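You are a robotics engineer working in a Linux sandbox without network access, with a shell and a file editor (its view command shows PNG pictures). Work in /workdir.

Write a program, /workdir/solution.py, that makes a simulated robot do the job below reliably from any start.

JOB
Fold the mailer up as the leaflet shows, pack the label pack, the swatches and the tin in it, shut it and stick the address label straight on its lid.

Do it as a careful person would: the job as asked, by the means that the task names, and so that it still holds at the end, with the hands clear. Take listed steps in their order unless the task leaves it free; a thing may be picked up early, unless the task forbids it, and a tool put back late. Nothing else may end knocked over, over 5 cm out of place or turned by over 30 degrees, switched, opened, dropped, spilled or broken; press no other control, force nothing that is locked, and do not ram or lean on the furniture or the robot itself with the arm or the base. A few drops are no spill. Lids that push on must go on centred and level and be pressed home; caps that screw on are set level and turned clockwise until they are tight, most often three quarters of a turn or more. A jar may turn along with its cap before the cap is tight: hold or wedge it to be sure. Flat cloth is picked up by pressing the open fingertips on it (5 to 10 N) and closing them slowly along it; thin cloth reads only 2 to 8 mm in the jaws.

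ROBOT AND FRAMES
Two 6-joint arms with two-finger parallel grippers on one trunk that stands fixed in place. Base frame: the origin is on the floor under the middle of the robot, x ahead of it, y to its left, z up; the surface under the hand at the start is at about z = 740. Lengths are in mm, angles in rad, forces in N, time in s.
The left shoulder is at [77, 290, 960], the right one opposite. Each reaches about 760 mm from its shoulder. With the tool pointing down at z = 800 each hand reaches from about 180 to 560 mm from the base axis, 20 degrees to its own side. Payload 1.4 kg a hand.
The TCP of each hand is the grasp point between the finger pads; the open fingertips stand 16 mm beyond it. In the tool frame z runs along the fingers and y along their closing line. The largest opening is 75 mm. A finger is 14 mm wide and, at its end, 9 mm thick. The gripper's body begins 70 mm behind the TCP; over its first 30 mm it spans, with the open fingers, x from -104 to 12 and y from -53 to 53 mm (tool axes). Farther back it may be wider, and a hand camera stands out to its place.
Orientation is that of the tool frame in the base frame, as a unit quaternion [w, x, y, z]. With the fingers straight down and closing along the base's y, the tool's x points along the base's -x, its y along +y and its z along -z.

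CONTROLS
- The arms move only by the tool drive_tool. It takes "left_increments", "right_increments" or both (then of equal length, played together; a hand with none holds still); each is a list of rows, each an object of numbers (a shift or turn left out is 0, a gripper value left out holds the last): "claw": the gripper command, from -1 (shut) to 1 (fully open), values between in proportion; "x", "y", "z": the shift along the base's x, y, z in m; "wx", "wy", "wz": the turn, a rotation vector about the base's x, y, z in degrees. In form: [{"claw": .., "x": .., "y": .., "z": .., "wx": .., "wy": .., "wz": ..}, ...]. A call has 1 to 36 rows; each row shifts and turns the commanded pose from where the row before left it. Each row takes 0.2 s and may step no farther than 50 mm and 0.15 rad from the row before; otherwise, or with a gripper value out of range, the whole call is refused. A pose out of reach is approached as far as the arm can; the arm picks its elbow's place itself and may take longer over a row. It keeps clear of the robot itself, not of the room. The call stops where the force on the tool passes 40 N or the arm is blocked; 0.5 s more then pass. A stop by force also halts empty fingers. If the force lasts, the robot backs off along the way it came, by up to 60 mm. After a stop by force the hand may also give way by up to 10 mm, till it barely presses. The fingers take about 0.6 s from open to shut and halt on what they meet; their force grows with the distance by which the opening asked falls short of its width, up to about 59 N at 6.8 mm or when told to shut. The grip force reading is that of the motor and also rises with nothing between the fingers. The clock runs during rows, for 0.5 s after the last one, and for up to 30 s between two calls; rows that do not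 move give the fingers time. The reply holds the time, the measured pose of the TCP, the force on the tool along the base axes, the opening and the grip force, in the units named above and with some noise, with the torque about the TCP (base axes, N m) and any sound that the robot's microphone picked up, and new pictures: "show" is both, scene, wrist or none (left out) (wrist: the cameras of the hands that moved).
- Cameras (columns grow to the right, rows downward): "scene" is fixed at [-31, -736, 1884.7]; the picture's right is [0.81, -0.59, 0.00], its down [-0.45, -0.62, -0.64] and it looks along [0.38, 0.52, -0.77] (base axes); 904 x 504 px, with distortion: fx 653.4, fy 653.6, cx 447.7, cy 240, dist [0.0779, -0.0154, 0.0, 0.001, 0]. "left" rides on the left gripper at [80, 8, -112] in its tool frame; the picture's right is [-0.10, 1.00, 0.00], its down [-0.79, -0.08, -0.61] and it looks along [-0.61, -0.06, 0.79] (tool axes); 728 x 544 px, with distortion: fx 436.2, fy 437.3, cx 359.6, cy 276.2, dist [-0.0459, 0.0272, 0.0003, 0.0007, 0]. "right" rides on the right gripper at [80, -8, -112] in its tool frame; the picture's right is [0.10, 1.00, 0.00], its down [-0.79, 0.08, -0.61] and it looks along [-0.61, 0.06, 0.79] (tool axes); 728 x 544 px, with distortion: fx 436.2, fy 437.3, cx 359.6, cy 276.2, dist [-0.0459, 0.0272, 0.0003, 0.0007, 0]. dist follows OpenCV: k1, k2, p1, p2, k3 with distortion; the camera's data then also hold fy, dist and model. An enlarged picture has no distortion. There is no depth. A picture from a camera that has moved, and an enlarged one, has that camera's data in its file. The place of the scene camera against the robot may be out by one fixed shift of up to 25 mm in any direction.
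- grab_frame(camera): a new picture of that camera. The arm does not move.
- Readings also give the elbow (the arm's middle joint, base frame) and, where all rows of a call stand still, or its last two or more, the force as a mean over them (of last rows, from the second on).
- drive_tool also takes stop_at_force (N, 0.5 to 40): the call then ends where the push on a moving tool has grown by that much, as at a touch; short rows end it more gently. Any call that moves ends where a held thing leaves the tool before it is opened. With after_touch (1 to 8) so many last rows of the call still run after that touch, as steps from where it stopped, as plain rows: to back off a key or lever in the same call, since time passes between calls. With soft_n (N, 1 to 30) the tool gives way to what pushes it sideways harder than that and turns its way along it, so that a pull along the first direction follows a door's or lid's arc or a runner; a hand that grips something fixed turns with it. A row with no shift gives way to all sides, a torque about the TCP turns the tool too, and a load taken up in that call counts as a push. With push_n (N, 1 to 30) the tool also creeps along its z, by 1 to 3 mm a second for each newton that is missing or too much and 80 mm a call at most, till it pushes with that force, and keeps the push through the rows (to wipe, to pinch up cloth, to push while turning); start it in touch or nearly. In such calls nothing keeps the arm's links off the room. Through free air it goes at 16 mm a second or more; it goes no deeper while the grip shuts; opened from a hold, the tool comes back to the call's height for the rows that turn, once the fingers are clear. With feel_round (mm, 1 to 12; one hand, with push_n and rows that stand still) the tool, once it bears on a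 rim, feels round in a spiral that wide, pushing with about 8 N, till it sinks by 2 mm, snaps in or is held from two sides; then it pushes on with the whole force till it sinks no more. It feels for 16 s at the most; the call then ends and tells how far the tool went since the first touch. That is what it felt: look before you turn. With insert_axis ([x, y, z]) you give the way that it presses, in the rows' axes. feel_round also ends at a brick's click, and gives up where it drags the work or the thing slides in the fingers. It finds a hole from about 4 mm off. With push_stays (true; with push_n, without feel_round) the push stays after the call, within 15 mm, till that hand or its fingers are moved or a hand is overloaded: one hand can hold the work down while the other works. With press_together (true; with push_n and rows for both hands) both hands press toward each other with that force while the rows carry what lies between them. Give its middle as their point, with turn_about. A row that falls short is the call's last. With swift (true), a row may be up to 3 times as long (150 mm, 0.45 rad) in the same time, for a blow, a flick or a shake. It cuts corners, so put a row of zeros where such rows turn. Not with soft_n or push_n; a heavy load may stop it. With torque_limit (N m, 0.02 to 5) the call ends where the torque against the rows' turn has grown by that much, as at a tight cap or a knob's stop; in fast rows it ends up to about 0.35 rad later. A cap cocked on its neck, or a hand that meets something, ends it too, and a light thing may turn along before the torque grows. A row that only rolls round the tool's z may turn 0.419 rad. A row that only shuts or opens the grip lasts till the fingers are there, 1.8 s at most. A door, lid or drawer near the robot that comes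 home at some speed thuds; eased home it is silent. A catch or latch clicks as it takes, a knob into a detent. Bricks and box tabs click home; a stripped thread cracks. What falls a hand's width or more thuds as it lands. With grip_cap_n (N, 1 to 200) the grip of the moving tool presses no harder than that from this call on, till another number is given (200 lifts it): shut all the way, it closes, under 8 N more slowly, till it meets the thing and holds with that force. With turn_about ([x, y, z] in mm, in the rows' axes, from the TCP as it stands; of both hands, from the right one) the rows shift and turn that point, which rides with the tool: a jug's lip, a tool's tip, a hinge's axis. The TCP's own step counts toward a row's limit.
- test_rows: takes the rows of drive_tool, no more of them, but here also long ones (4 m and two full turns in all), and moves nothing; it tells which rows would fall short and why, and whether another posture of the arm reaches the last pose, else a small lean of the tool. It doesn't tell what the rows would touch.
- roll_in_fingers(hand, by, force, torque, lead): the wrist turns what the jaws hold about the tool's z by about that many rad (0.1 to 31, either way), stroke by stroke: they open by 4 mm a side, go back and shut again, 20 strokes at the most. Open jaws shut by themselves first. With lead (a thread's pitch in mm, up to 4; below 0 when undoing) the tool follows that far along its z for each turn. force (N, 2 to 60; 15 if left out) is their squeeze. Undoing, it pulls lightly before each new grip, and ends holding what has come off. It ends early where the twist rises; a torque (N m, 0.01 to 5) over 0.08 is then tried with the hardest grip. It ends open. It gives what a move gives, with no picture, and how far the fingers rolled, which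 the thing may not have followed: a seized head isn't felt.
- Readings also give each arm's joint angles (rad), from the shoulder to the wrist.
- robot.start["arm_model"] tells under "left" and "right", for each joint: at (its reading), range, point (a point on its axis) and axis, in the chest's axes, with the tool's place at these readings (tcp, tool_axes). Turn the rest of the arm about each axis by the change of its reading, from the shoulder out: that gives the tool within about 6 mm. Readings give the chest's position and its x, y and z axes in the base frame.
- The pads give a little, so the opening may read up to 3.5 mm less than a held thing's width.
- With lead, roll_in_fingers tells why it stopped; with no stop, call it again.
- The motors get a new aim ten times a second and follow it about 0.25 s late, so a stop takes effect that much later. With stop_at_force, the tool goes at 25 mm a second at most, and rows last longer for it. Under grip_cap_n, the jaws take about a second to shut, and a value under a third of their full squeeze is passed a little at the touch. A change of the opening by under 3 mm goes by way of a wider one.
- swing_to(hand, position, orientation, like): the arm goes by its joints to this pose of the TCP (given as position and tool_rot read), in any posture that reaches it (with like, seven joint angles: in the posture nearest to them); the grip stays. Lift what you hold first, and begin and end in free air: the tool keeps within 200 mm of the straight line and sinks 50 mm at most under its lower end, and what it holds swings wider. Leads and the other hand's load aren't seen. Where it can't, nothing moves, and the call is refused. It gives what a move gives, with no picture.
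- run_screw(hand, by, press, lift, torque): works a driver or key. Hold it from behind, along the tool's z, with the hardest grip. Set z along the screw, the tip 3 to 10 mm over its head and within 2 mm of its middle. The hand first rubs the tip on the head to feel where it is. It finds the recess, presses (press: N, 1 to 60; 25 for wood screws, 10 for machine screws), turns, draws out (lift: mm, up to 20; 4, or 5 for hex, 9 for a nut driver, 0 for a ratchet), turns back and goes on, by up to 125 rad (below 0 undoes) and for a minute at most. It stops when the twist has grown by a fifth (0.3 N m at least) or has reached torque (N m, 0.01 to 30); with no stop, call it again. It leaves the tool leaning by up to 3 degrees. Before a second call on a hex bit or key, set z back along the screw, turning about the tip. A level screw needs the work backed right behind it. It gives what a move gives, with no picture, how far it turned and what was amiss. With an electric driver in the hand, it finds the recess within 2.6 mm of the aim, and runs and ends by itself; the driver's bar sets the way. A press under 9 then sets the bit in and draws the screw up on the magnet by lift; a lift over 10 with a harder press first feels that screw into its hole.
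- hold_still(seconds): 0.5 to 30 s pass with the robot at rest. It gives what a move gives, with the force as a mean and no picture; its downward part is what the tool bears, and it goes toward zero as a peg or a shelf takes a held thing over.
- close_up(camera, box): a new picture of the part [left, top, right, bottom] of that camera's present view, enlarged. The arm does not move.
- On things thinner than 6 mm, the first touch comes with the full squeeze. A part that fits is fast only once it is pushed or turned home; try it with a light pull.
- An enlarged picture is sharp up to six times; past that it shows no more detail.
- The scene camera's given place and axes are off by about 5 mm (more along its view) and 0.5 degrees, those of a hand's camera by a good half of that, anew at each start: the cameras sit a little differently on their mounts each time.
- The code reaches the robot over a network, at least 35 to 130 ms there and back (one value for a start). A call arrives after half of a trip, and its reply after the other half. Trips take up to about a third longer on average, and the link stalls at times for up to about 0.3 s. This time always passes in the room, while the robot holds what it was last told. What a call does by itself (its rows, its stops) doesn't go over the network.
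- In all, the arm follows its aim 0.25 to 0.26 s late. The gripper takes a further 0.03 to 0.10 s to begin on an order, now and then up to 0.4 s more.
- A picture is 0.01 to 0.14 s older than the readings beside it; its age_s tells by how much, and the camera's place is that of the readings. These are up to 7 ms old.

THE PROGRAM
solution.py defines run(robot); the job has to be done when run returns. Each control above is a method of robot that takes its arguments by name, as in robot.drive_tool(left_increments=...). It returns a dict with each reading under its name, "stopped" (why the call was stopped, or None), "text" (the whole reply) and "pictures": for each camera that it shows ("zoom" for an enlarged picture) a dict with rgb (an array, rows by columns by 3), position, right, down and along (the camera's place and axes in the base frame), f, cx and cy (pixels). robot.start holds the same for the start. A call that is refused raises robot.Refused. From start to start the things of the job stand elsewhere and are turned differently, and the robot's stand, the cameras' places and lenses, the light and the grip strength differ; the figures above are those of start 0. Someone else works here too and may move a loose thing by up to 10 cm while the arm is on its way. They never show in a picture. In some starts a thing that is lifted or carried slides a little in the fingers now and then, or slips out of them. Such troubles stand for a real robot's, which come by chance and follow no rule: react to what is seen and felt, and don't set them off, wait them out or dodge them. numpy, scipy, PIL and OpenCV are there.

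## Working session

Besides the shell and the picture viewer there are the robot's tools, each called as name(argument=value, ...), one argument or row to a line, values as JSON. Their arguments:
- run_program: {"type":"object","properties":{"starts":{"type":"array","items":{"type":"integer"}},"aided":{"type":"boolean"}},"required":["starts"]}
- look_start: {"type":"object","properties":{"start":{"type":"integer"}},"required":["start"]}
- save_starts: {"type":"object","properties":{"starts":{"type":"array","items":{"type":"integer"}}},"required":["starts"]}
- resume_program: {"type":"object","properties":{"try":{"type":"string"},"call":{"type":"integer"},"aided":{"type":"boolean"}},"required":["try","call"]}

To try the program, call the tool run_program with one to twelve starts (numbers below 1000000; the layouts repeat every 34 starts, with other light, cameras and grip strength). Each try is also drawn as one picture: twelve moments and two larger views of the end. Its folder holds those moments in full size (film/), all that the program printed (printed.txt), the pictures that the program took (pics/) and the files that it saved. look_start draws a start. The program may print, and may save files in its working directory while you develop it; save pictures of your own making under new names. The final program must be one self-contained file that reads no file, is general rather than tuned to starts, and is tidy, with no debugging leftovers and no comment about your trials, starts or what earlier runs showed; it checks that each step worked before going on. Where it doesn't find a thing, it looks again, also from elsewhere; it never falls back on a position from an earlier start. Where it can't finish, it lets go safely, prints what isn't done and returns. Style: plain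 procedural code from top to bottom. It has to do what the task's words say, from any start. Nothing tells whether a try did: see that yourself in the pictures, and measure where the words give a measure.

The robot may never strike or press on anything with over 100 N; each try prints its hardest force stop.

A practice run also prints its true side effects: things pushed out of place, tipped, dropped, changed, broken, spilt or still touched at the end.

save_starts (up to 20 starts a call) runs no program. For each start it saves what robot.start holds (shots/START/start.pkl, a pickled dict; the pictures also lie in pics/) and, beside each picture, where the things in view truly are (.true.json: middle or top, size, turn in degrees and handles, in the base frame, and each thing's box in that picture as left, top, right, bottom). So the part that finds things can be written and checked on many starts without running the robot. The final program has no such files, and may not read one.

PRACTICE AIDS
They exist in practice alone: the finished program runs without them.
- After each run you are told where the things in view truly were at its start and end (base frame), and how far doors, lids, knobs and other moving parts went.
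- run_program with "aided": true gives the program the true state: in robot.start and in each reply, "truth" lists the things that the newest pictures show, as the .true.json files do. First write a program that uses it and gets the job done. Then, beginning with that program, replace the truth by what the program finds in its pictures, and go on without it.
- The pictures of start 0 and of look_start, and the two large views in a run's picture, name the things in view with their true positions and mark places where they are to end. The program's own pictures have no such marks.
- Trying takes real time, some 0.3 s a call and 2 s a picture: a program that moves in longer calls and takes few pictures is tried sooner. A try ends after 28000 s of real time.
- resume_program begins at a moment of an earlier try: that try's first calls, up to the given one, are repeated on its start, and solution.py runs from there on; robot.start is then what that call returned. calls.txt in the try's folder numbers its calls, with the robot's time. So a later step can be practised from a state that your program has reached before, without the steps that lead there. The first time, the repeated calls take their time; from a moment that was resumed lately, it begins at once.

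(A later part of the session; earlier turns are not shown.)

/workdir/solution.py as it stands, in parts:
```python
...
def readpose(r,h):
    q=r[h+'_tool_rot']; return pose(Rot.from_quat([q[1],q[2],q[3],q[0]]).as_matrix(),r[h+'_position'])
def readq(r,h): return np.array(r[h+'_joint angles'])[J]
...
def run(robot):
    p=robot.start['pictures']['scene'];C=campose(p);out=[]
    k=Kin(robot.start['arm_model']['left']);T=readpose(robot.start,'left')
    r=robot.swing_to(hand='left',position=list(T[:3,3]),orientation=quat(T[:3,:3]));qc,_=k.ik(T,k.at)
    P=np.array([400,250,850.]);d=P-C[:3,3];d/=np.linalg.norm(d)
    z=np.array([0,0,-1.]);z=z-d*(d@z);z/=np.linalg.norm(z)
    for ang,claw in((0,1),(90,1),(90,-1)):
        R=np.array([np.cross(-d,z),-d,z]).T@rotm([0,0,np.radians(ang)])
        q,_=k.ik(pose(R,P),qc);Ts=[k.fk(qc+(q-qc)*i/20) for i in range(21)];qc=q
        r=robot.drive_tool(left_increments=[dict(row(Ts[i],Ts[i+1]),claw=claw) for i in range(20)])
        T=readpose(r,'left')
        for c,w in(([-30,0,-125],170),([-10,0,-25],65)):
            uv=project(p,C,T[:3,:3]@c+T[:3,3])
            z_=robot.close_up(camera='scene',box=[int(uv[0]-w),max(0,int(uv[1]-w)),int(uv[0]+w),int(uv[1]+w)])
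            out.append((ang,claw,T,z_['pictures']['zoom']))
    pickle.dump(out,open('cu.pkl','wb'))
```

```bash
cd /workdir; cat > src/a_core.py <<'E'
from types import SimpleNamespace

import cv2
import numpy as np
from scipy.optimize import least_squares
from scipy.spatial.transform import Rotation

# Lengths are in mm and forces in N. Angles given by hand are in degrees.
TABLE = 740.0
CARD = 3.0
HANDS = ("left", "right")
X, Y, Z = np.eye(3)


class Trouble(Exception):
    """A step that cannot be finished."""


# ---------------------------------------------------------------- geometry

def rotation(vector):
    return cv2.Rodrigues(np.asarray(vector, float))[0]


def rotation_vector(matrix):
    return Rotation.from_matrix(matrix).as_rotvec()


def frame(matrix=np.eye(3), point=(0, 0, 0)):
    result = np.eye(4)
    result[:3, :3] = matrix
    result[:3, 3] = point
    return result


def shift(x=0.0, y=0.0, z=0.0):
    return frame(point=(x, y, z))


def turn(axis, degrees, point=(0, 0, 0)):
    matrix = rotation(unit(axis) * np.radians(degrees))
    return frame(matrix, np.asarray(point, float) - matrix @ point)


def flat(x, y, yaw, z=TABLE):
    return shift(x, y, z) @ turn(Z, yaw)


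def yaw_of(pose):
    return np.degrees(np.arctan2(pose[1, 0], pose[0, 0]))


def wrap(degrees):
    return (degrees + 180) % 360 - 180


def unit(vector):
    return np.asarray(vector, float) / np.linalg.norm(vector)


def inverse(pose):
    return frame(pose[:3, :3].T, -pose[:3, :3].T @ pose[:3, 3])


def carry(pose, points):
    return np.asarray(points, float) @ pose[:3, :3].T + pose[:3, 3]


def difference(goal, pose):
    return np.r_[goal[:3, 3] - pose[:3, 3], rotation_vector(goal[:3, :3] @ pose[:3, :3].T)]


def between(first, second, part):
    step = difference(second, first) * part
    return frame(rotation(step[3:]) @ first[:3, :3], first[:3, 3] + step[:3])


# ---------------------------------------------------------------- arms

JOINTS = [0, 1, 3, 4, 5, 6]
TIP = 16.0
STIFFNESS = np.array([80, 80, 80, 10, 10, 10.0])
PLAY = np.array([3.5, 2.0, 1.3, 3.0, 4.2, 4.0]) / 1000
FRICTION = np.array([[6, 25, 18, 20, 22, 26], [6, 20, 19, 19, 22, 26]]) / 1000
SAG = np.array([0, 0.6, 4.0, 4.5, 6.0, 0]) / 1000
ERROR_SPREAD = np.array([0.02, 0.02, 0.025, 0.035, 0.035, 0.06] + [0.008] * 3 + [4.0] * 3
                        + [0.005] * 3 + [3.0] * 3)


def make_arm(start, name):
    model = start["arm_model"][name]
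    chest = np.array([0, 0, round(start["chest position"][2])])
    axes = np.array(model["axis"])[JOINTS]
    arm = SimpleNamespace(
        name=name, side=1 if name == "left" else -1,
        zero=np.array(model["at"])[JOINTS], limits=np.array(model["range"])[JOINTS],
        points=np.array(model["point"])[JOINTS] + chest,
        axes=axes / np.linalg.norm(axes, axis=1)[:, None],
        tool=frame(Rotation.from_matrix(np.array(model["tool_axes"]).T).as_matrix(),
                   np.array(model["tcp"]) + chest),
        error=np.zeros(18), lag=np.zeros(6), friction=FRICTION.copy(), opening=75.0,
        push=np.zeros(3))
    arm.joints = arm.zero.copy()
    arm.lens = inverse(read_pose(start, name)) @ camera_pose(start["pictures"][name])
    return arm


def read_pose(reply, name):
    w, x, y, z = reply[name + "_tool_rot"]
    return frame(Rotation.from_quat([x, y, z, w]).as_matrix(), reply[name + "_position"])


def chain(arm, joints):
    """The tool's pose by the robot's own model, with each joint's axis and a point on it."""
    matrix, offset = np.eye(3), np.zeros(3)
    axes, points = np.empty((6, 3)), np.empty((6, 3))
    for i in range(6):
        axes[i], points[i] = matrix @ arm.axes[i], matrix @ arm.points[i] + offset
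        matrix = matrix @ rotation(arm.axes[i] * (joints[i] - arm.zero[i]))
        offset = points[i] - matrix @ arm.points[i]
    return frame(matrix, offset) @ arm.tool, axes, points


def jacobian(pose, axes, points):
    return np.vstack([np.cross(axes, pose[:3, 3] - points).T, axes.T])


def weight_torques(pose, axes, points):
    middles = np.array([points[0], (points[1] + points[2]) / 2, (points[2] + points[3]) / 2,
                        points[4], points[4], (2 * points[5] + pose[:3, 3]) / 3])
    weights = np.array([0, 1.3, 1.0, 0.8, 0, 0.8]) * 9.8e-3
    levers = (np.cumsum((middles * weights[:, None])[::-1], 0)[::-1]
              - points * np.cumsum(weights[::-1])[::-1, None])
    return axes[:, 1] * levers[:, 0] - axes[:, 0] * levers[:, 1]


def true_pose(arm, joints, lag, error=None):
    """Where the tool really is: the motors' angles with offsets, play and sag, on a leaning base."""
    error = arm.error if error is None else error
    bent = joints + error[:6] - PLAY * lag + SAG * weight_torques(*chain(arm, joints))
    lean = rotation(error[6:9])
    return frame(lean, arm.points[0] - lean @ arm.points[0] + error[9:12]) @ chain(arm, bent)[0]


def solve(arm, goal, seed, lag=None):
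    """Joint angles for a pose (by the true model if lag is given) and how far they fall short."""
    scale = np.array([1, 1, 1, 200, 200, 200.0])
    joints = np.array(seed, float)
    for _ in range(40):
        links = chain(arm, joints)
        miss = difference(goal, links[0] if lag is None else true_pose(arm, joints, lag)) * scale
        if np.abs(miss).max() < 0.05:
            break
        slope = jacobian(*links) * scale[:, None]
        step = np.linalg.solve(slope.T @ slope + 9 * np.eye(6), slope.T @ miss)
        joints = np.clip(joints + step * min(1, 0.4 / (np.abs(step).max() + 1e-9)), *arm.limits.T)
    return joints, np.linalg.norm(miss)


def take_readings(job, reply):
    job.reply = reply
    for arm in job.arms:
        if arm.name + "_position" in reply:
            before = arm.joints
            arm.joints = solve(arm, read_pose(reply, arm.name),
                               np.array(reply[arm.name + "_joint angles"])[JOINTS])[0]
            arm.moved = arm.joints - before
            arm.width = reply[arm.name + "_width"]
            arm.force = np.array(reply[arm.name + "_wrist_force"])
            arm.pose = true_pose(arm, arm.joints, arm.lag)


def take_over(job, arm):
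    """Set the arm's commanded pose to where it stands, so that the command is known."""
    pose = chain(arm, arm.joints)[0]
    x, y, z, w = Rotation.from_matrix(pose[:3, :3]).as_quat()
    arm.command, arm.aim, arm.lead = arm.joints.copy(), arm.joints.copy(), np.zeros(6)
    take_readings(job, job.robot.swing_to(hand=arm.name, position=pose[:3, 3].tolist(),
                                          orientation=[float(w), float(x), float(y), float(z)]))
    arm.goal = arm.pose


def point(pose, opening=None, push=None, speed=None):
    """A waypoint: the tool's pose, the opening, the force to press with and the speed to it."""
    return SimpleNamespace(pose=pose, opening=opening, push=push, speed=speed)


def plan_steps(arms, paths, speed):
    """Cut the arms' paths into rows of equal number: (pose, opening, push) for each."""
    states = [(arm.goal, arm.opening, arm.push) for arm in arms]
    steps = [[] for _ in arms]
    for stage in range(max(len(path) for path in paths)):
        goals, count = [], 1
        for (pose, opening, push), path in zip(states, paths):
            way = path[stage] if stage < len(path) else point(pose, push=push)
            way = way if isinstance(way, SimpleNamespace) else point(way)
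            goal = (way.pose, opening if way.opening is None else way.opening,
                    np.zeros(3) if way.push is None else np.asarray(way.push, float))
            gap = difference(goal[0], pose)
            length = max(np.linalg.norm(gap[:3]), 260 * np.linalg.norm(gap[3:]),
                         abs(goal[1] - opening) * 0.7)
            count = max(count, int(np.ceil(length / (0.2 * (way.speed or speed)) - 0.05)))
            goals.append(goal)
        for rows, state, goal in zip(steps, states, goals):
            for part in np.arange(1, count + 1) / count:
                rows.append((between(state[0], goal[0], part), state[1] + (goal[1] - state[1]) * part,
                             state[2] + (goal[2] - state[2]) * part))
        states = goals
    return steps


def joint_commands(arm, steps):
    """Commands that lead each joint by its friction, and by the torque for the wanted push."""
    commands = []
    for pose, opening, push in steps:
        joints, short = solve(arm, pose, arm.aim, arm.lag)
        if short > 6:
            raise Trouble(f"the {arm.name} hand cannot reach {np.round(pose[:3, 3])}")
        arm.lag = np.clip(arm.lag + (joints - arm.aim) / 0.003, -1, 1)
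        arm.aim = solve(arm, pose, joints, arm.lag)[0]
        arm.goal, arm.opening, arm.push = pose, opening, push
        commands.append((arm.aim + lead_of(arm), opening))
    return commands


def lead_of(arm):
    torque = jacobian(*chain(arm, arm.aim))[:3].T @ arm.push / 1000
    return arm.lag * np.where(arm.lag > 0, arm.friction[1], arm.friction[0]) + torque / STIFFNESS


def send(job, arms, commands, **options):
    """Play joint commands as rows of drive_tool."""
    rows = [[] for _ in arms]
    for stage in zip(*commands):
        ends = [chain(arm, np.clip(joints, *arm.limits.T))[0] for arm, (joints, _) in zip(arms, stage)]
        starts = [chain(arm, arm.command)[0] for arm in arms]
        gaps = [difference(end, start) for end, start in zip(ends, starts)]
        count = int(np.ceil(max(1e-3, *(max(np.linalg.norm(g[:3]) / 49, np.linalg.norm(g[3:]) / 0.148)
                                        for g in gaps))))
        for arm, own, gap, (joints, opening) in zip(arms, rows, gaps, stage):
            values = np.r_[gap[:3] / 1000, np.degrees(gap[3:])] / count
            row = dict(zip(("x", "y", "z", "wx", "wy", "wz"), values.tolist()))
            own += [dict(row, claw=float(np.clip(opening / 37.5 - 1, -1, 1)))] * count
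            arm.command = np.clip(joints, *arm.limits.T)
    calls = int(np.ceil(len(rows[0]) / 36))
    size = int(np.ceil(len(rows[0]) / calls))
    for first in range(0, len(rows[0]), size):
        reply = job.robot.drive_tool(**{arm.name + "_increments": own[first:first + size]
                                        for arm, own in zip(arms, rows)}, **options)
        take_readings(job, reply)
        job.sounds += reply["text"].count("click")
        if reply["stopped"]:
            for arm in arms:
                take_over(job, arm)
            raise Trouble("the arm was stopped: " + reply["stopped"])


def move(job, *pairs, speed=120, within=None, **options):
    """Move arms along their paths together: move(job, arm, path, other arm, its path)."""
    arms = pairs[0::2]
    paths = [path if isinstance(path, list) else [path] for path in pairs[1::2]]
    steps = plan_steps(arms, paths, speed)
    send(job, arms, [joint_commands(arm, own) for arm, own in zip(arms, steps)], **options)
    for _ in range(4 if within else 0):
        off = [arm for arm in arms if not arm.push.any()
               and np.linalg.norm(carry(arm.goal, TIP * Z) - carry(arm.pose, TIP * Z)) > within]
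        if not off:
            break
        send(job, off, [[(trim(arm), arm.opening)] for arm in off])


def trim(arm):
    """A command that takes up what the joints still lack."""
    lack = arm.aim - arm.joints
    needed = np.abs(lack) > np.array([0.0012, 0.0012, 0.0015, 0.0025, 0.003, 0.006])
    onward = np.sign(lack) * arm.lag > 0.9
    band = np.where(lack > 0, arm.friction[1], arm.friction[0])
    command = np.where(onward, arm.command + lack, arm.aim + np.sign(lack) * band * 0.8)
    arm.lag = np.where(needed, np.sign(lack), arm.lag)
    arm.aim = solve(arm, arm.goal, arm.aim, arm.lag)[0]
    return np.where(needed, command, arm.command - 0.2 * (arm.command - arm.joints))


def swing(job, *pairs, speed=0.55):
    """Move arms by their joints through free air: swing(job, arm, pose, other arm, its pose)."""
    arms, goals = pairs[0::2], pairs[1::2]
    ends = [solve(arm, goal, posture(arm, goal), arm.lag)[0] for arm, goal in zip(arms, goals)]
    count = max(int(np.abs(end - arm.aim).max() / (0.2 * speed)) + 1 for arm, end in zip(arms, ends))
    paths = [[true_pose(arm, arm.aim + (end - arm.aim) * k / count, arm.lag) for k in range(1, count)] + [goal]
             for arm, end, goal in zip(arms, ends, goals)]
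    move(job, *(item for pair in zip(arms, paths) for item in pair), speed=400)


def posture(arm, goal):
    """A plain elbow-up posture to begin the search for a far pose from."""
    wrist = carry(goal, [-44, 0, -167]) - arm.points[0]
    heading = np.arctan2(wrist[1], wrist[0])
    roll = wrap(np.degrees(np.arctan2(-goal[0, 1], goal[1, 1]) - heading))
    return np.array([-arm.side * heading, 0.6, 1.5, 1.0, 1.57, np.radians(np.clip(roll, -110, 110)) * arm.side])


def hand(place, heading=0.0, lean=(0, 0, 0), grip=(0, 0, TIP)):
    """The tool's pose with its point `grip` at `place`. The fingers point down, the camera looks
    toward `heading`, and then the hand leans toward the direction of `lean` by its length in degrees."""
    pose = turn(Z, heading) @ frame(np.diag([-1.0, 1, -1]))
    if np.any(lean):
        pose = turn(np.cross(Z, lean), np.linalg.norm(lean)) @ pose
    return shift(*place) @ pose @ shift(*-np.asarray(grip, float))


E
cat > src/b_vis.py <<'E'
# ---------------------------------------------------------------- pictures

def camera_pose(picture):
    axes = np.array([picture["right"], picture["down"], picture["along"]]).T
    return frame(Rotation.from_matrix(axes).as_matrix(), picture["position"])


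def project(picture, camera, points):
    local = (points - camera[:3, 3]) @ camera[:3, :3]
    depth = np.maximum(local[..., 2], 1e-3)
    x, y = np.clip(local[..., 0] / depth, -3, 3), np.clip(local[..., 1] / depth, -3, 3)
    if "dist" in picture:
        k1, k2, p1, p2, k3 = picture["dist"]
        r = np.minimum(x * x + y * y, 1.5)
        gain = 1 + k1 * r + k2 * r ** 2 + k3 * r ** 3
        x, y = (x * gain + 2 * p1 * x * y + p2 * (r + 2 * x * x),
                y * gain + p1 * (r + 2 * y * y) + 2 * p2 * x * y)
    return np.stack([picture["f"] * x + picture["cx"],
                     picture.get("fy", picture["f"]) * y + picture["cy"]], -1)


def sample(image, pixels, outside=np.nan):
    pixels = pixels.astype(np.float32)
    return cv2.remap(image, pixels[..., 0], pixels[..., 1], cv2.INTER_LINEAR,
                     borderMode=cv2.BORDER_CONSTANT, borderValue=(outside,) * 3)


def yellowness(rgb):
    rgb = rgb.astype(np.float32)
    return np.minimum(rgb[..., 0], rgb[..., 1] * 1.15) - rgb[..., 2]


def gripper_blocks(opening):
    """Convex blocks that hold the fingers and the plate that carries them, in the tool's frame."""
    finger = [(7, 16, 3), (-7, 16, 3), (7, -12, 8.5), (-32, -12, 8.5), (7, -35, 15), (-52, -35, 15)]
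    root = [(7, -35, 15), (-52, -35, 15), (7, -64, 23), (-104, -55, 23), (-104, -64, 23)]
    blocks = [np.array([(x, side * (opening / 2 + t), z) for x, z, thick in part for t in (0, thick)])
              for side in (-1, 1) for part in (finger, root)]
    half = max(47, opening / 2 + 23)
    return blocks + [np.array([(x, y, z) for x in (-104, 10) for y in (-half, half) for z in (-58, -90)])]


def own_fingers(picture, lens, opening, margin=7):
    mask = np.zeros(picture["rgb"].shape[:2], np.uint8)
    for block in gripper_blocks(opening):
        outline = cv2.convexHull(np.round(project(picture, lens, block)).astype(np.int32))
        cv2.fillConvexPoly(mask, outline, 1)
    return cv2.dilate(mask, np.ones((2 * margin + 1,) * 2, np.uint8)) > 0


def lens_of(arm, error=None):
    error = arm.error if error is None else error
    return frame(rotation(error[12:15]), error[15:18]) @ arm.lens


def hand_view(job, arm):
    picture = job.robot.grab_frame(camera=arm.name)["pictures"][arm.name]
    lens = lens_of(arm)
    return SimpleNamespace(picture=picture, camera=arm.pose @ lens, arm=arm,
                           joints=arm.joints.copy(), lag=arm.lag.copy(),
                           hidden=own_fingers(picture, lens, arm.width))


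# ---------------------------------------------------------------- the blank

# Half of the outline. The mailer's x runs along its long side, its y toward the lid.
HALF_OUTLINE = [
    (0, -110.8), (5, -112.2), (9, -116.2), (11, -121.6), (95, -121.6), (95, -119.8), (124.6, -117.5),
    (149.3, -103.7), (149.3, -66), (145.4, -62.2), (95.5, -62.2), (95.5, -59), (98.3, -59), (103, -60.2),
    (161.3, -60.2), (161.3, -56), (168, -55.8), (228.2, -53), (228.2, -42), (231, -40), (231, -22),
    (228.2, -20), (228.2, 20), (231, 22), (231, 40), (228.2, 42), (228.2, 53), (168, 55.8), (161.3, 56),
    (161.3, 60.2), (103, 60.2), (98.3, 59), (95.5, 59), (95.5, 62.2), (145.4, 62.2), (149.3, 66),
    (149.3, 103.7), (124.6, 117.5), (95, 119.8), (95, 121.8), (87.3, 121.8), (87.3, 124.6), (95, 125.6),
    (104, 129.6), (114, 136.7), (122, 146.2), (132, 159.3), (140.4, 172.6), (140.4, 210.6), (87.3, 229.4),
    (87.3, 236.2), (82.2, 236.2), (82.2, 271.3), (80.5, 278.3), (75.5, 286.3), (68, 290.8), (60, 292.6)]
OUTLINE = np.array(HALF_OUTLINE + [(-x, y) for x, y in HALF_OUTLINE[:0:-1]], float)
SLOTS = [np.array([(x - 2.3, y - 12.3), (x - 2.3, y + 12.3), (x + 2.3, y + 12.3), (x + 2.3, y - 12.3)])
         for x in (-91.3, 91.3) for y in (-30.9, 30.9)]


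def edge_points(polygons, height, step=4):
    points, directions = [], []
    for polygon in polygons:
        for a, b in zip(polygon, np.roll(polygon, -1, 0)):
            length = np.linalg.norm(b - a)
            if length > 7:
                for t in np.linspace(2.5 / length, 1 - 2.5 / length, max(1, int(length / step))):
                    points.append([*(a + (b - a) * t), height])
                    directions.append([*((b - a) / length), 0])
    return np.array(points), np.array(directions)


BLANK_EDGE = edge_points([OUTLINE] + SLOTS, CARD)


def find_edges(view, score, camera, points, directions, reach, least=25):
    """For model points on an edge, the nearby place in the picture where the score drops across it."""
    pixels = project(view.picture, camera, points)
    along = project(view.picture, camera, points + directions * 0.5) - pixels
    along /= np.linalg.norm(along, axis=1)[:, None] + 1e-9
    normals = np.c_[-along[:, 1], along[:, 0]]
    offsets = np.arange(-reach - 1, reach + 1.01, 0.5)
    values = sample(score, pixels[:, None] + normals[:, None] * offsets[None, :, None])
    drops, offsets = np.nan_to_num(values[:, :-4] - values[:, 4:]), offsets[2:-2]
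    best = np.argmax(np.minimum(drops, 1.8 * least) * (1 - 0.5 * np.abs(offsets) / reach) + drops * 0.05, 1)
    weights = (np.abs(offsets - offsets[best][:, None]) <= 2.1) * np.maximum(drops, 0) ** 2
    found = pixels + normals * ((weights * offsets).sum(1) / (weights.sum(1) + 1e-9))[:, None]
    visible = np.isfinite(values[:, values.shape[1] // 2])
    return found, normals, visible & (drops[np.arange(len(best)), best] > least), visible


def card_score(view):
    score = cv2.GaussianBlur(yellowness(view.picture["rgb"]), (0, 0), 0.7)
    score[view.hidden] = np.nan
    return score


def see_blank(view, blank, reaches=(40, 30, 20, 12, 8, 5, 3, 3)):
    """Fit the flat blank's outline in one picture. Gives the camera's pose in the blank's frame,
    the weight of that fit, and the share of the outline in view that was found."""
    points, directions = BLANK_EDGE
    score, camera = card_score(view), inverse(blank) @ view.camera
    sizes = np.array([0.1] * 3 + [1e-4] * 3)

    def nudged(change):
        return camera @ frame(rotation(change[3:]), change[:3])

    for reach in reaches:
        found, normals, good, visible = find_edges(view, score, camera, points, directions, reach)
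        if good.sum() < 40:
            return camera, np.zeros((6, 6)), 0.0
        for _ in range(3):
            pixels = project(view.picture, camera, points[good])
            miss = ((found[good] - pixels) * normals[good]).sum(1)
            slope = np.stack([((project(view.picture, nudged(change), points[good]) - pixels)
                               * normals[good]).sum(1) for change in np.diag(sizes)], 1) / sizes
            trust = 1 / (1 + (5 * miss / reach) ** 2)
            weight = slope.T @ (slope * trust[:, None])
            damping = np.diag([1e-2] * 3 + [1e3] * 3) * reach
            camera = nudged(np.linalg.solve(weight + damping, slope.T @ (trust * miss)))
    return camera, weight, (np.abs(miss) < 1).sum() / visible.sum()


def note_blank(job, view):
    """Keep a hand's view of the blank for the calibration."""
    camera, weight, share = see_blank(view, job.box)
    if share < 0.5:
        return False
    spread = np.linalg.inv(weight + 1e-6 * np.eye(6)) + np.diag([0.5] * 3 + [0.002] * 3) ** 2
    job.sightings.append(SimpleNamespace(arm=view.arm, joints=view.joints, lag=view.lag, camera=camera,
                                         root=np.linalg.cholesky(np.linalg.inv(spread)).T,
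                                         placing=len(job.placings) - 1))
    return True


def calibrate(job):
    """Fit both arms' errors and the blank's places to all sightings so far."""
    def misses(values):
        errors = dict(zip(HANDS, values[:36].reshape(2, 18) * ERROR_SPREAD))
        places = values[36:].reshape(-1, 3)
        result = [values[:36], (places - np.array(job.placings)).ravel() / 50]
        for seen in job.sightings:
            error = errors[seen.arm.name]
            model = true_pose(seen.arm, seen.joints, seen.lag, error) @ lens_of(seen.arm, error)
            gap = inverse(flat(*places[seen.placing]) @ seen.camera) @ model
            result.append(seen.root @ np.r_[gap[:3, 3], rotation_vector(gap[:3, :3])])
        return np.concatenate(result)

    guess = np.r_[np.ravel([arm.error / ERROR_SPREAD for arm in job.arms]), np.ravel(job.placings)]
    fit = least_squares(misses, guess, max_nfev=5, x_scale=1.0)
    job.placings = list(fit.x[36:].reshape(-1, 3))
    job.box = flat(*job.placings[-1])
    for arm, error in zip(job.arms, fit.x[:36].reshape(2, 18)):
        arm.error = error * ERROR_SPREAD
        arm.pose = true_pose(arm, arm.joints, arm.lag)
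        arm.goal = true_pose(arm, arm.aim, arm.lag)
    return np.sqrt(np.mean(fit.fun[36 + 3 * len(job.placings):] ** 2))


E
cat > src/dev.py <<'E'
import pickle, time, glob, os
np.set_printoptions(suppress=True, linewidth=220, precision=1)
class Spy:
    def __init__(s, robot, n=0):
        s.r=robot; s.n=n; s.start=robot.start; s.Refused=robot.Refused; s.truth={}; s.last=None; s.t=0; s.pic=0
    def __getattr__(s, k):
        f=getattr(s.r,k)
        def g(**kw):
            s.n+=1; r=f(**kw); s.last=r; s.t=r.get('time',s.t); s.pic+=bool(r.get('pictures'))
            if 'truth' in r: s.truth={t['name'].replace('mailer ',''):t for t in r['truth']}
            for l in r['text'].split('\n'):
                if any(w in l for w in('click','thud','sound','crack','heard','short')) and not l.startswith('truth'): LOG('   ~',l[:200])
            return r
        return g
SPY=None
def LOG(*a):
    with open('log.txt','a') as f: print(f'[{SPY.n} {SPY.t:.0f}s]',*a,file=f)
SHORT={'front wall':'F','back wall':'B','lid':'L','tuck flap':'T'}
for s_,c_ in(('left','l'),('right','r')):
    for n_,k_ in(('front ear','fe'),('back ear','be'),('outer wall','O'),('wall top','P'),('inner wall','I'),('lid wing','W')): SHORT[s_+' '+n_]=c_+k_
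def ANG(job=None):
    t=SPY.truth; o=' '.join(f"{k}={t[n]['now']:.0f}" for n,k in SHORT.items() if n in t and abs(t[n]['now'])>0.6)
    if 'mailer' in t: o+=f" box={[int(x) for x in t['mailer']['centre']]},{t['mailer']['yaw']:.0f},t{t['mailer']['tilt']}"
    return o
def ST(job,tag,*arms):
    o=''
    for a in arms:
        I=inverse(job.box); p=carry(I@a.pose,TIP*Z); o+=f' {a.name[0]}:tip{p} err{p-carry(I@a.goal,TIP*Z)} F{I[:3,:3]@a.force} w{a.width:.0f}'
    LOG(tag,o,ANG())
def SNAP(job,tag,cams=('scene',),at=(0,40,30),size=260):
    for c in cams:
        if c=='scene':
            p=job.scene; C=camera_pose(p); P=carry(job.box,at); uv=project(p,C,P); w=size*p['f']/np.linalg.norm(P-C[:3,3])
            b=[max(0,int(uv[0]-w)),max(0,int(uv[1]-w*.56)),min(903,int(uv[0]+w)),min(503,int(uv[1]+w*.56))]
            im=SPY.close_up(camera='scene',box=b)['pictures']['zoom']['rgb']
        else: im=SPY.grab_frame(camera=c)['pictures'][c]['rgb']
        im=im[:,:,::-1].copy(); cv2.putText(im,f'{SPY.n} {tag}',(5,28),0,1,(0,0,255),2); cv2.imwrite(f's{SPY.n:04d}_{tag}_{c}.jpg',im)
def SAVE(job,tag):
    r=job.robot; job.robot=None; rp=job.reply; job.reply=None
    pickle.dump((job,SPY.n),open(f'ck_{tag}.pkl','wb')); job.robot=r; job.reply=rp; LOG('CHECKPOINT',tag,'call',SPY.n)
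def LOAD(robot,path):
    global SPY
    job,n=pickle.load(open(path,'rb')); SPY=job.robot=Spy(robot,n); return job
def NEW(robot):
    global SPY
    SPY=Spy(robot)
    job=SimpleNamespace(robot=SPY,arms=[make_arm(robot.start,n) for n in HANDS],sightings=[],placings=[],sounds=0,scene=robot.start['pictures']['scene'])
    take_readings(job,robot.start)
    return job
E
cat > src/x1.py <<'E'
def run(robot):
    job=NEW(robot); L,R=job.arms
    m=[t for t in robot.start['truth'] if t['name']=='mailer'][0]
    job.placings=[np.array([*m['centre'][:2],m['yaw']])]; job.box=flat(*job.placings[0])
    for a in job.arms: take_over(job,a)
    swing(job,R,hand((300,-420,930),0))
    for a in job.arms:
        s=a.side
        for p,hd,ln in [((330,130,860),-20,(0,0,0)),((400,130,800),-80,(0,25,0)),((330,10,810),10,(-25,0,0)),((470,60,830),-110,(15,0,0)),((400,-40,800),-40,(10,-15,0)),((300,200,840),30,(-15,20,0))]:
            swing(job,a,hand((p[0],s*p[1],p[2]),s*hd,(ln[0],s*ln[1],0)))
            ST(job,'pose',a); LOG(note_blank(job,hand_view(job,a)),(a.joints-a.aim)*1000)
        swing(job,a,hand((300,s*330,900),-s*20))
    t=time.time();LOG('cal',calibrate(job),job.placings,time.time()-t)
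    for a in job.arms: LOG(a.error/ERROR_SPREAD)
    SAVE(job,'cal')
    for a,u in((L,-60),(R,60)):
        H=lambda z:job.box@hand((u,0,z),90-a.side*45)
        move(job,a,point(H(40),0),speed=200); ST(job,'',a)
        move(job,a,H(10),within=0.7); ST(job,'trim',a)
        for z in(6,4,2,0,-3,-6,-12,-20,-30):
            move(job,a,H(z)); ST(job,z,a); LOG('      ',(a.command-a.joints)*1000)
        move(job,a,[H(60),hand((300,a.side*330,900),-a.side*20)],speed=200)
E
cat > mk <<'E'
#!/bin/bash
cd /workdir/src; cat [a-w]_*.py dev.py $1 > ../solution.py; python3 -m py_compile ../solution.py
E
chmod +x mk; ./mk x1.py
```

```text
(no output)
```

run_program(
  starts=[7],
  aided=true,
)

```text
start 7: the program crashed; ended at 14 s after 9 calls; force stops 0; side effects: none; picture: runs/009_start7/film.png
truly, at the start (base frame, mm): mailer middle [362.0, -96.0, 741.0], turned -94.0 degrees; label pack middle [389.0, 230.0, 748.0], turned -74.0 degrees; mailer inside top [366.0, -96.0, 743.0], turned -94.0 degrees; address label middle [540.0, -438.0, 815.0], turned -63.0 degrees; mailer left front ear middle [282.0, 31.0, 741.0], turned to -0.0 degrees (shut 90.0, open 0.0); mailer right outer wall middle [353.0, -226.0, 741.0], turned to -0.0 degrees (shut 90.0, open 0.0); mailer right wall top middle [351.0, -260.0, 741.0], turned to 0.0 degrees (shut 90.0, open 0.0); mailer right front ear middle [265.0, -210.0, 741.0], turned to -0.0 degrees (shut 90.0, open 0.0); mailer left outer wall middle [372.0, 34.0, 741.0], turned to -0.0 degrees (shut 90.0, open 0.0); mailer right back ear middle [443.0, -223.0, 741.0], turned to 0.0 degrees (shut 90.0, open 0.0); mailer left wall top middle [374.0, 69.0, 741.0], turned to 0.0 degrees (shut 90.0,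 open 0.0); mailer right inner wall middle [348.0, -295.0, 741.0], turned to 0.0 degrees (shut 90.0, open 0.0); mailer left inner wall middle [377.0, 103.0, 741.0], turned to 0.0 degrees (shut 90.0, open 0.0); mailer front wall middle [272.0, -89.0, 741.0], turned to 0.0 degrees (shut 90.0, open 0.0); mailer back wall middle [453.0, -102.0, 741.0], turned to -0.0 degrees (shut 90.0, open 0.0); mailer left back ear middle [460.0, 19.0, 741.0], turned to 0.0 degrees (shut 90.0, open 0.0)
truly, at the end (base frame, mm): mailer middle [362.0, -96.0, 741.0], turned -94.0 degrees; label pack middle [389.0, 230.0, 748.0], turned -74.0 degrees; mailer inside top [366.0, -96.0, 743.0], turned -94.0 degrees; swatches middle [363.0, 394.0, 748.0], turned -22.0 degrees; tin middle [265.0, -374.0, 748.0], turned 79.0 degrees; address label middle [540.0, -438.0, 815.0], turned -63.0 degrees; mailer left outer wall middle [372.0, 34.0, 741.0], turned to -0.0 degrees (shut 90.0, open 0.0); mailer left front ear middle [282.0, 31.0, 741.0], turned to -0.0 degrees (shut 90.0, open 0.0); mailer left wall top middle [374.0, 69.0, 741.0], turned to 0.0 degrees (shut 90.0, open 0.0); mailer left inner wall middle [377.0, 103.0, 741.0], turned to 0.0 degrees (shut 90.0, open 0.0); mailer front wall middle [272.0, -89.0, 741.0], turned to 0.0 degrees (shut 90.0, open 0.0); mailer left back ear middle [460.0, 19.0, 741.0], turned to 0.0 degrees (shut 90.0, open 0.0); mailer back wall middle [453.0, -102.0, 741.0], turned to -0.0 degrees (shut 90.0, open 0.0); mailer left lid wing middle [550.0, 1.0, 741.0], turned to 0.0 degrees (shut 90.0, open 0.0); mailer right front ear middle [265.0, -210.0, 741.0], turned to -0.0 degrees (shut 90.0, open 0.0); mailer right outer wall middle [353.0, -226.0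, 741.0], turned to -0.0 degrees (shut 90.0, open 0.0)
truly, parts that move: mailer left front ear turns from 90 (shut) to 0 (open) degrees: -0 at the start, -0 to -0 on the way, -0 at the end; mailer right outer wall turns from 90 (shut) to 0 (open) degrees: -0 at the start, -0 to -0 on the way, -0 at the end; mailer right wall top turns from 90 (shut) to 0 (open) degrees: 0 at the start, 0 to 0 on the way, 0 at the end; mailer right front ear turns from 90 (shut) to 0 (open) degrees: -0 at the start, -0 to -0 on the way, -0 at the end; mailer left outer wall turns from 90 (shut) to 0 (open) degrees: -0 at the start, -0 to -0 on the way, -0 at the end; mailer right back ear turns from 90 (shut) to 0 (open) degrees: 0 at the start, 0 to 0 on the way, 0 at the end; mailer left wall top turns from 90 (shut) to 0 (open) degrees: 0 at the start, 0 to 0 on the way, 0 at the end; mailer right inner wall turns from 90 (shut) to 0 (open) degrees: 0 at the start, 0 to 0 on the way, 0 at the end
Traceback (most recent call last):
  File "solution.py", line 548, in run
    swing(job,a,hand((p[0],s*p[1],p[2]),s*hd,(ln[0],s*ln[1],0)))
    ~~~~~^^^^^^^^^^^^^^^^^^^^^^^^^^^^^^^^^^^^^^^^^^^^^^^^^^^^^^^
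  File "solution.py", line 291, in swing
    move(job, *(item for pair in zip(arms, paths) for item in pair), speed=400)
    ~~~~^^^^^^^^^^^^^^^^^^^^^^^^^^^^^^^^^^^^^^^^^^^^^^^^^^^^^^^^^^^^^^^^^^^^^^^
  File "solution.py", line 263, in move
    send(job, arms, [joint_commands(arm, own) for arm, own in zip(arms, steps)], **options)
                     ~~~~~~~~~~~~~~^^^^^^^^^^
  File "solution.py", line 218, in joint_commands
    raise Trouble(f"the {arm.name} hand cannot reach {np.round(pose[:3, 3])}")
<run_path>.Trouble: the left hand cannot reach [499.  41. 845.]
```

```bash
cd /workdir; cat > last <<'E'
#!/bin/bash
ls -d /workdir/runs/*/ | sort | tail -1
E
chmod +x last; cat $(./last)log.txt | cut -c1-170
```

```text
[4 6s] pose  l:tip[-225.2  -50.2  118.1] err[-1.9 -2.5 -1.9] F[0.7 0.4 0.9] w75  box=[362, -96, 741],-94,t0
[5 6s] True [-6.1  4.6  4.5  5.1 -6.   6. ]
[6 9s] pose  l:tip[-229.9   18.9   59. ] err[-1.8 -3.2 -1. ] F[-0.  -1.   1.5] w75  box=[362, -96, 741],-94,t0
[7 9s] True [-0.6 -2.4  7.6  2.2  4.9 14.1]
[8 13s] pose  l:tip[-103.6  -41.7   67.3] err[-0.1 -2.3 -2.7] F[ 2.5  2.1 -0.5] w75  box=[362, -96, 741],-94,t0
[9 13s] True [  3.4   2.2   8.7  -9.1  -2.9 -10.9]
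```

```bash
cd /workdir; cat > tools/dry.py <<'E'
"""Kinematic dry run of solution.py: reach, joint limits, table and hand-hand clearance."""
import sys,pickle,json,os,copy,numpy as np
from scipy.spatial import cKDTree
s=int(sys.argv[1]) if len(sys.argv)>1 else 7
G={'__name__':'sol'};exec(compile(open('/workdir/solution.py').read(),'solution.py','exec'),G);globals().update({k:v for k,v in G.items() if not k.startswith('__')})
st=pickle.load(open(f'/workdir/shots/{s}/start.pkl','rb'))
st['truth']=json.load(open(f'/workdir/shots/{s}/pics/000_scene.true.json'))['things']
def cloud(a,q,w):
    T,ax,pt=chain(a,q);P=[]
    for b in gripper_blocks(w):
        for i in range(len(b)):
            for j in range(i): P.append(np.linspace(b[i],b[j],7))
    P=[np.c_[carry(T,np.vstack(P)),np.zeros(sum(map(len,P)))]]
    def cap(p,q,r): P.append(np.c_[np.linspace(p,q,10),np.full(10,r)])
    cap(carry(T,[-44,0,-110]),carry(T,[-44,0,-175]),30);cap(carry(T,[0,0,-120]),carry(T,[80,0,-120]),8);cap(carry(T,[82,0,-120]),carry(T,[83,0,-120]),20)
    wc=carry(T,[-44,0,-167]);o=unit(np.cross(ax[3],unit(pt[3]-wc)));o*=np.sign(o@(pt[4]-wc))
    cap(wc,wc+o*62,35);cap(wc,pt[3],38);cap(pt[3],pt[2]+Z*40,40);cap(pt[2],pt[1],42)
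    return np.vstack(P)
class Mock:
    class Refused(Exception): pass
    def __init__(m):
        m.start=st;m.a={h:make_arm(st,h) for h in HANDS};m.q={h:m.a[h].zero.copy() for h in HANDS};m.c={h:m.a[h].zero.copy() for h in HANDS};m.T={h:m.a[h].tool.copy() for h in HANDS};m.w={h:75. for h in HANDS};m.t=0;m.n=0;m.hist=[]
    def rep(m,**k):
        r={'stopped':None,'text':'','time':m.t,'pictures':{}}
        for h in HANDS:
            T=chain(m.a[h],m.q[h])[0];x,y,z,w=Rotation.from_matrix(T[:3,:3]).as_quat()
            r.update({h+'_position':list(T[:3,3]),h+'_tool_rot':[w,x,y,z],h+'_joint angles':list(np.insert(m.q[h],2,0)),h+'_width':m.w[h],h+'_wrist_force':[0,0,0],h+'_grasp_force':0})
        r.update(k);return r
    def sync(m):
        job=G.get('DRYJOB')
        if job:
            for a in job.arms: m.q[a.name]=a.joints.copy();m.c[a.name]=a.command.copy();m.T[a.name]=chain(a,a.command)[0];m.w[a.name]=a.opening
            G['DRYJOB']=None
    def swing_to(m,hand,position,orientation): m.sync();m.T[hand]=chain(m.a[hand],m.q[hand])[0];return m.rep()
    def drive_tool(m,**k):
        m.sync();n=len(k.get('left_increments') or k.get('right_increments'));dm=999;zm=999;lim=''
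        for i in range(n):
            for h in HANDS:
                if h+'_increments' in k:
                    r=k[h+'_increments'][i];T=m.T[h];m.T[h]=T=frame(rotation(np.radians([r['wx'],r['wy'],r['wz']]))@T[:3,:3],T[:3,3]+1000*np.array([r['x'],r['y'],r['z']]));m.w[h]=(r['claw']+1)*37.5
                    m.c[h],e=solve(m.a[h],T,m.c[h]);m.q[h]=np.clip(m.q[h],m.c[h]-FRICTION[1],m.c[h]+FRICTION[0])
                    mg=np.minimum(m.c[h]-m.a[h].limits[:,0],m.a[h].limits[:,1]-m.c[h]);mg[2]-=0.35
                    if mg.min()<0.08: lim=f' LIMIT {h} j{mg.argmin()+1} {mg.min():.2f}'
            m.t+=.2
            if i%2==0 or i==n-1:
                A,B=[cloud(m.a[h],m.q[h],m.w[h]) for h in HANDS]
                A2,B2=A[::3],B[::3];d=(np.linalg.norm(A2[:,None,:3]-B2[None,:,:3],axis=2)-A2[:,None,3]-B2[None,:,3]).min();dm=min(dm,d)
                for h,C in zip(HANDS,(A,B)):
                    body=np.linalg.norm(C[:,:3]-chain(m.a[h],m.q[h])[0][:3,3],axis=1)>50
                    zm=min(zm,(C[body,2]-C[body,3]).min()-740)
                    pl=((C[:,0]-C[:,3]<140)&(C[:,2]-C[:,3]<905)&(C[:,2]+C[:,3]>850))[:-10]
                    if pl.any(): lim+=' PLATE'
        m.t+=.6
        if dm<20 or zm<8 or lim: G['LOG'](f'   !! hands {dm:.0f} table {zm:.0f}{lim[:40]}')
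        return m.rep()
    def hold_still(m,**k): return m.rep()
    def grab_frame(m,camera): return {'text':'','pictures':{camera:dict(st['pictures'][camera],rgb=st['pictures'][camera]['rgb']*0)}}
    def close_up(m,camera,box): return {'text':'','pictures':{'zoom':dict(st['pictures'][camera],rgb=st['pictures'][camera]['rgb']*0)}}
os.makedirs('/tmp/dry',exist_ok=True);os.chdir('/tmp/dry');os.system('rm -f /tmp/dry/*')
_L=G['LOAD']
def L2(robot,path):
    job=_L(robot,path);G['DRYJOB']=job;robot.a={a.name:a for a in job.arms};return job
G['LOAD']=L2;G['DRY']=True
m=Mock()
try: G['run'](m)
finally:
    os.system("grep -B1 '!!' log.txt | cut -c1-90 | tail -30; tail -1 log.txt | cut -c1-100");print('time',m.t)
E
sed -i 's/((470,60,830),-110,(15,0,0))/((440,60,830),-90,(-5,10,0))/' src/x1.py; sed -i 's/^SPY=None/SPY=None; DRY=False/' src/dev.py; ./mk x1.py; python3 tools/dry.py 7
```

```text
[11 15s] False [ 0.1  0.2 -0.4  0.7  0.2  1. ]
time 15.39999999999998Traceback (most recent call last):
  File "/workdir/tools/dry.py", line 65, in <module>
    try: G['run'](m)
         ~~~~~~~~^^^
  File "solution.py", line 548, in run
    swing(job,a,hand((p[0],s*p[1],p[2]),s*hd,(ln[0],s*ln[1],0)))
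    ~~~~~^^^^^^^^^^^^^^^^^^^^^^^^^^^^^^^^^^^^^^^^^^^^^^^^^^^^^^^
  File "solution.py", line 291, in swing
    move(job, *(item for pair in zip(arms, paths) for item in pair), speed=400)
    ~~~~^^^^^^^^^^^^^^^^^^^^^^^^^^^^^^^^^^^^^^^^^^^^^^^^^^^^^^^^^^^^^^^^^^^^^^^
  File "solution.py", line 263, in move
    send(job, arms, [joint_commands(arm, own) for arm, own in zip(arms, steps)], **options)
                     ~~~~~~~~~~~~~~^^^^^^^^^^
  File "solution.py", line 218, in joint_commands
    raise Trouble(f"the {arm.name} hand cannot reach {np.round(pose[:3, 3])}")
sol.Trouble: the left hand cannot reach [410. -45. 806.]
```

```bash
cd /workdir; cat > tools/reach.py <<'E'
exec(open('solution.py').read())
st=pickle.load(open('shots/7/start.pkl','rb'));a=make_arm(st,'left')
print('radial range of tip (heading outward) by tip height above table (rows) and lean outward(+)/back(-) (cols)')
leans=[-75,-60,-45,-30,-15,0,15,30,45]
print('    ',*[f'{l:8d}' for l in leans])
for z in(0,40,80,120,160,200):
    o=[]
    for l in leans:
        ok=[]
        for r in range(60,760,10):
            T=hand((60+r,300,740+z),0,(l,0,0));q,e=solve(a,T,posture(a,T))
            m=np.minimum(q-a.limits[:,0],a.limits[:,1]-q)
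            if e<.5 and m.min()>.06 and q[2]>.5: ok.append(r)
        o.append(f'{min(ok):4d}-{max(ok):3d}' if ok else '       -')
    print(f'{z:4d}',*o)
E
python3 tools/reach.py
```

```text
radial range of tip (heading outward) by tip height above table (rows) and lean outward(+)/back(-) (cols)
          -75      -60      -45      -30      -15        0       15       30       45
   0  500-750  360-720  270-680  210-620  140-550   70-480   60-420   60-340   60-260
  40  470-750  320-730  270-680  190-610  110-540   60-480   60-410   60-320   60-240
  80  430-750  320-730  240-670   90-610   60-540   60-470   60-390   60-300   60-210
 120  360-750  300-720  150-660   70-600   60-530   60-460   60-360   60-260   60-180
 160  350-750  200-720  130-650   60-580   60-510   60-430   60-320   60-210   60-110
 200  310-750  180-710  100-640   60-570   60-490   60-390   70-250        -        -
```

```bash
cd /workdir
python3 - <<'E'
s=open('/workdir/src/x1.py').read()
a=s.index('        for p,hd,ln in');b=s.index('            swing(job,a,hand((p[0]')
s=s[:a]+"        for p,hd,ln in [((330,130,860),-20,(0,0,0)),((400,130,800),-80,(0,25,0)),((330,10,810),10,(-25,0,0)),((430,60,830),-100,(-15,10,0)),((330,0,800),-40,(5,-10,0)),((300,200,840),30,(-15,20,0))]:\n"+s[b:]
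s=s.replace("90-a.side*45)","90-a.side*45,(-a.side*10,-10,0))")
open('/workdir/src/x1.py','w').write(s)
E
./mk x1.py; python3 tools/dry.py 7
```

```text
[52 73s]        [  5.5  20.   19.  -20.  -18.8  21.3]
time 76.20000000000027
numpy/_core/fromnumeric.py:3860: RuntimeWarning: Mean of empty slice.
  return _methods._mean(a, axis=axis, dtype=dtype,
numpy/_core/_methods.py:144: RuntimeWarning: invalid value encountered in scalar divide
  ret = ret.dtype.type(ret / rcount)
```

run_program(
  starts=[7],
  aided=true,
)

```text
start 7: the program ran to its end; ended at 94 s after 61 calls; force stops 0; side effects: none; picture: runs/010_start7/film.png
truly, at the start (base frame, mm): mailer middle [362.0, -96.0, 741.0], turned -94.0 degrees; label pack middle [389.0, 230.0, 748.0], turned -74.0 degrees; mailer inside top [366.0, -96.0, 743.0], turned -94.0 degrees; address label middle [540.0, -438.0, 815.0], turned -63.0 degrees; mailer left front ear middle [282.0, 31.0, 741.0], turned to -0.0 degrees (shut 90.0, open 0.0); mailer right outer wall middle [353.0, -226.0, 741.0], turned to -0.0 degrees (shut 90.0, open 0.0); mailer right wall top middle [351.0, -260.0, 741.0], turned to 0.0 degrees (shut 90.0, open 0.0); mailer right front ear middle [265.0, -210.0, 741.0], turned to -0.0 degrees (shut 90.0, open 0.0); mailer left outer wall middle [372.0, 34.0, 741.0], turned to -0.0 degrees (shut 90.0, open 0.0); mailer right back ear middle [443.0, -223.0, 741.0], turned to 0.0 degrees (shut 90.0, open 0.0); mailer left wall top middle [374.0, 69.0, 741.0], turned to 0.0 degrees (shut 90.0, open 0.0); mailer right inner wall middle [348.0, -295.0, 741.0], turned to 0.0 degrees (shut 90.0, open 0.0); mailer left inner wall middle [377.0, 103.0, 741.0], turned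 to 0.0 degrees (shut 90.0, open 0.0); mailer front wall middle [272.0, -89.0, 741.0], turned to 0.0 degrees (shut 90.0, open 0.0); mailer back wall middle [453.0, -102.0, 741.0], turned to -0.0 degrees (shut 90.0, open 0.0); mailer left back ear middle [460.0, 19.0, 741.0], turned to 0.0 degrees (shut 90.0, open 0.0)
truly, at the end (base frame, mm): mailer middle [362.0, -95.0, 741.0], turned -94.0 degrees; label pack middle [389.0, 230.0, 748.0], turned -74.0 degrees; mailer inside top [366.0, -95.0, 743.0], turned -94.0 degrees; swatches middle [363.0, 394.0, 748.0], turned -22.0 degrees; tin middle [265.0, -374.0, 748.0], turned 79.0 degrees; address label middle [540.0, -438.0, 815.0], turned -63.0 degrees; mailer right inner wall middle [348.0, -294.0, 742.0], turned to -0.0 degrees (shut 90.0, open 0.0); mailer right wall top middle [350.0, -259.0, 742.0], turned to -0.0 degrees (shut 90.0, open 0.0); mailer right outer wall middle [353.0, -225.0, 742.0], turned to 0.0 degrees (shut 90.0, open 0.0); mailer right front ear middle [264.0, -210.0, 742.0], turned to 0.0 degrees (shut 90.0, open 0.0); mailer right back ear middle [442.0, -222.0, 742.0], turned to 0.0 degrees (shut 90.0, open 0.0); mailer left inner wall middle [376.0, 104.0, 742.0], turned to -0.0 degrees (shut 90.0, open 0.0); mailer front wall middle [272.0, -89.0, 742.0], turned to 0.0 degrees (shut 90.0, open 0.0); mailer right lid wing middle [534.0, -218.0, 742.0], turned to 0.0 degrees (shut 90.0, open 0.0); label feeder middle [567.0, -424.0, 777.0], turned -63.0 degrees; mailer left wall top middle [373.0, 69.0, 742.0], turned to -0.0 degrees (shut 90.0, open 0.0)
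truly, parts that move: mailer left front ear turns from 90 (shut) to 0 (open) degrees: -0 at the start, -0 to -0 on the way, 0 at the end; mailer right outer wall turns from 90 (shut) to 0 (open) degrees: -0 at the start, -0 to -0 on the way, 0 at the end; mailer right wall top turns from 90 (shut) to 0 (open) degrees: 0 at the start, 0 to 0 on the way, -0 at the end; mailer right front ear turns from 90 (shut) to 0 (open) degrees: -0 at the start, -0 to -0 on the way, 0 at the end; mailer left outer wall turns from 90 (shut) to 0 (open) degrees: -0 at the start, -0 to -0 on the way, 0 at the end; mailer right back ear turns from 90 (shut) to 0 (open) degrees: 0 at the start, 0 to 0 on the way, 0 at the end; mailer left wall top turns from 90 (shut) to 0 (open) degrees: 0 at the start, 0 to 0 on the way, -0 at the end; mailer right inner wall turns from 90 (shut) to 0 (open) degrees: 0 at the start, 0 to 0 on the way, -0 at the end
```

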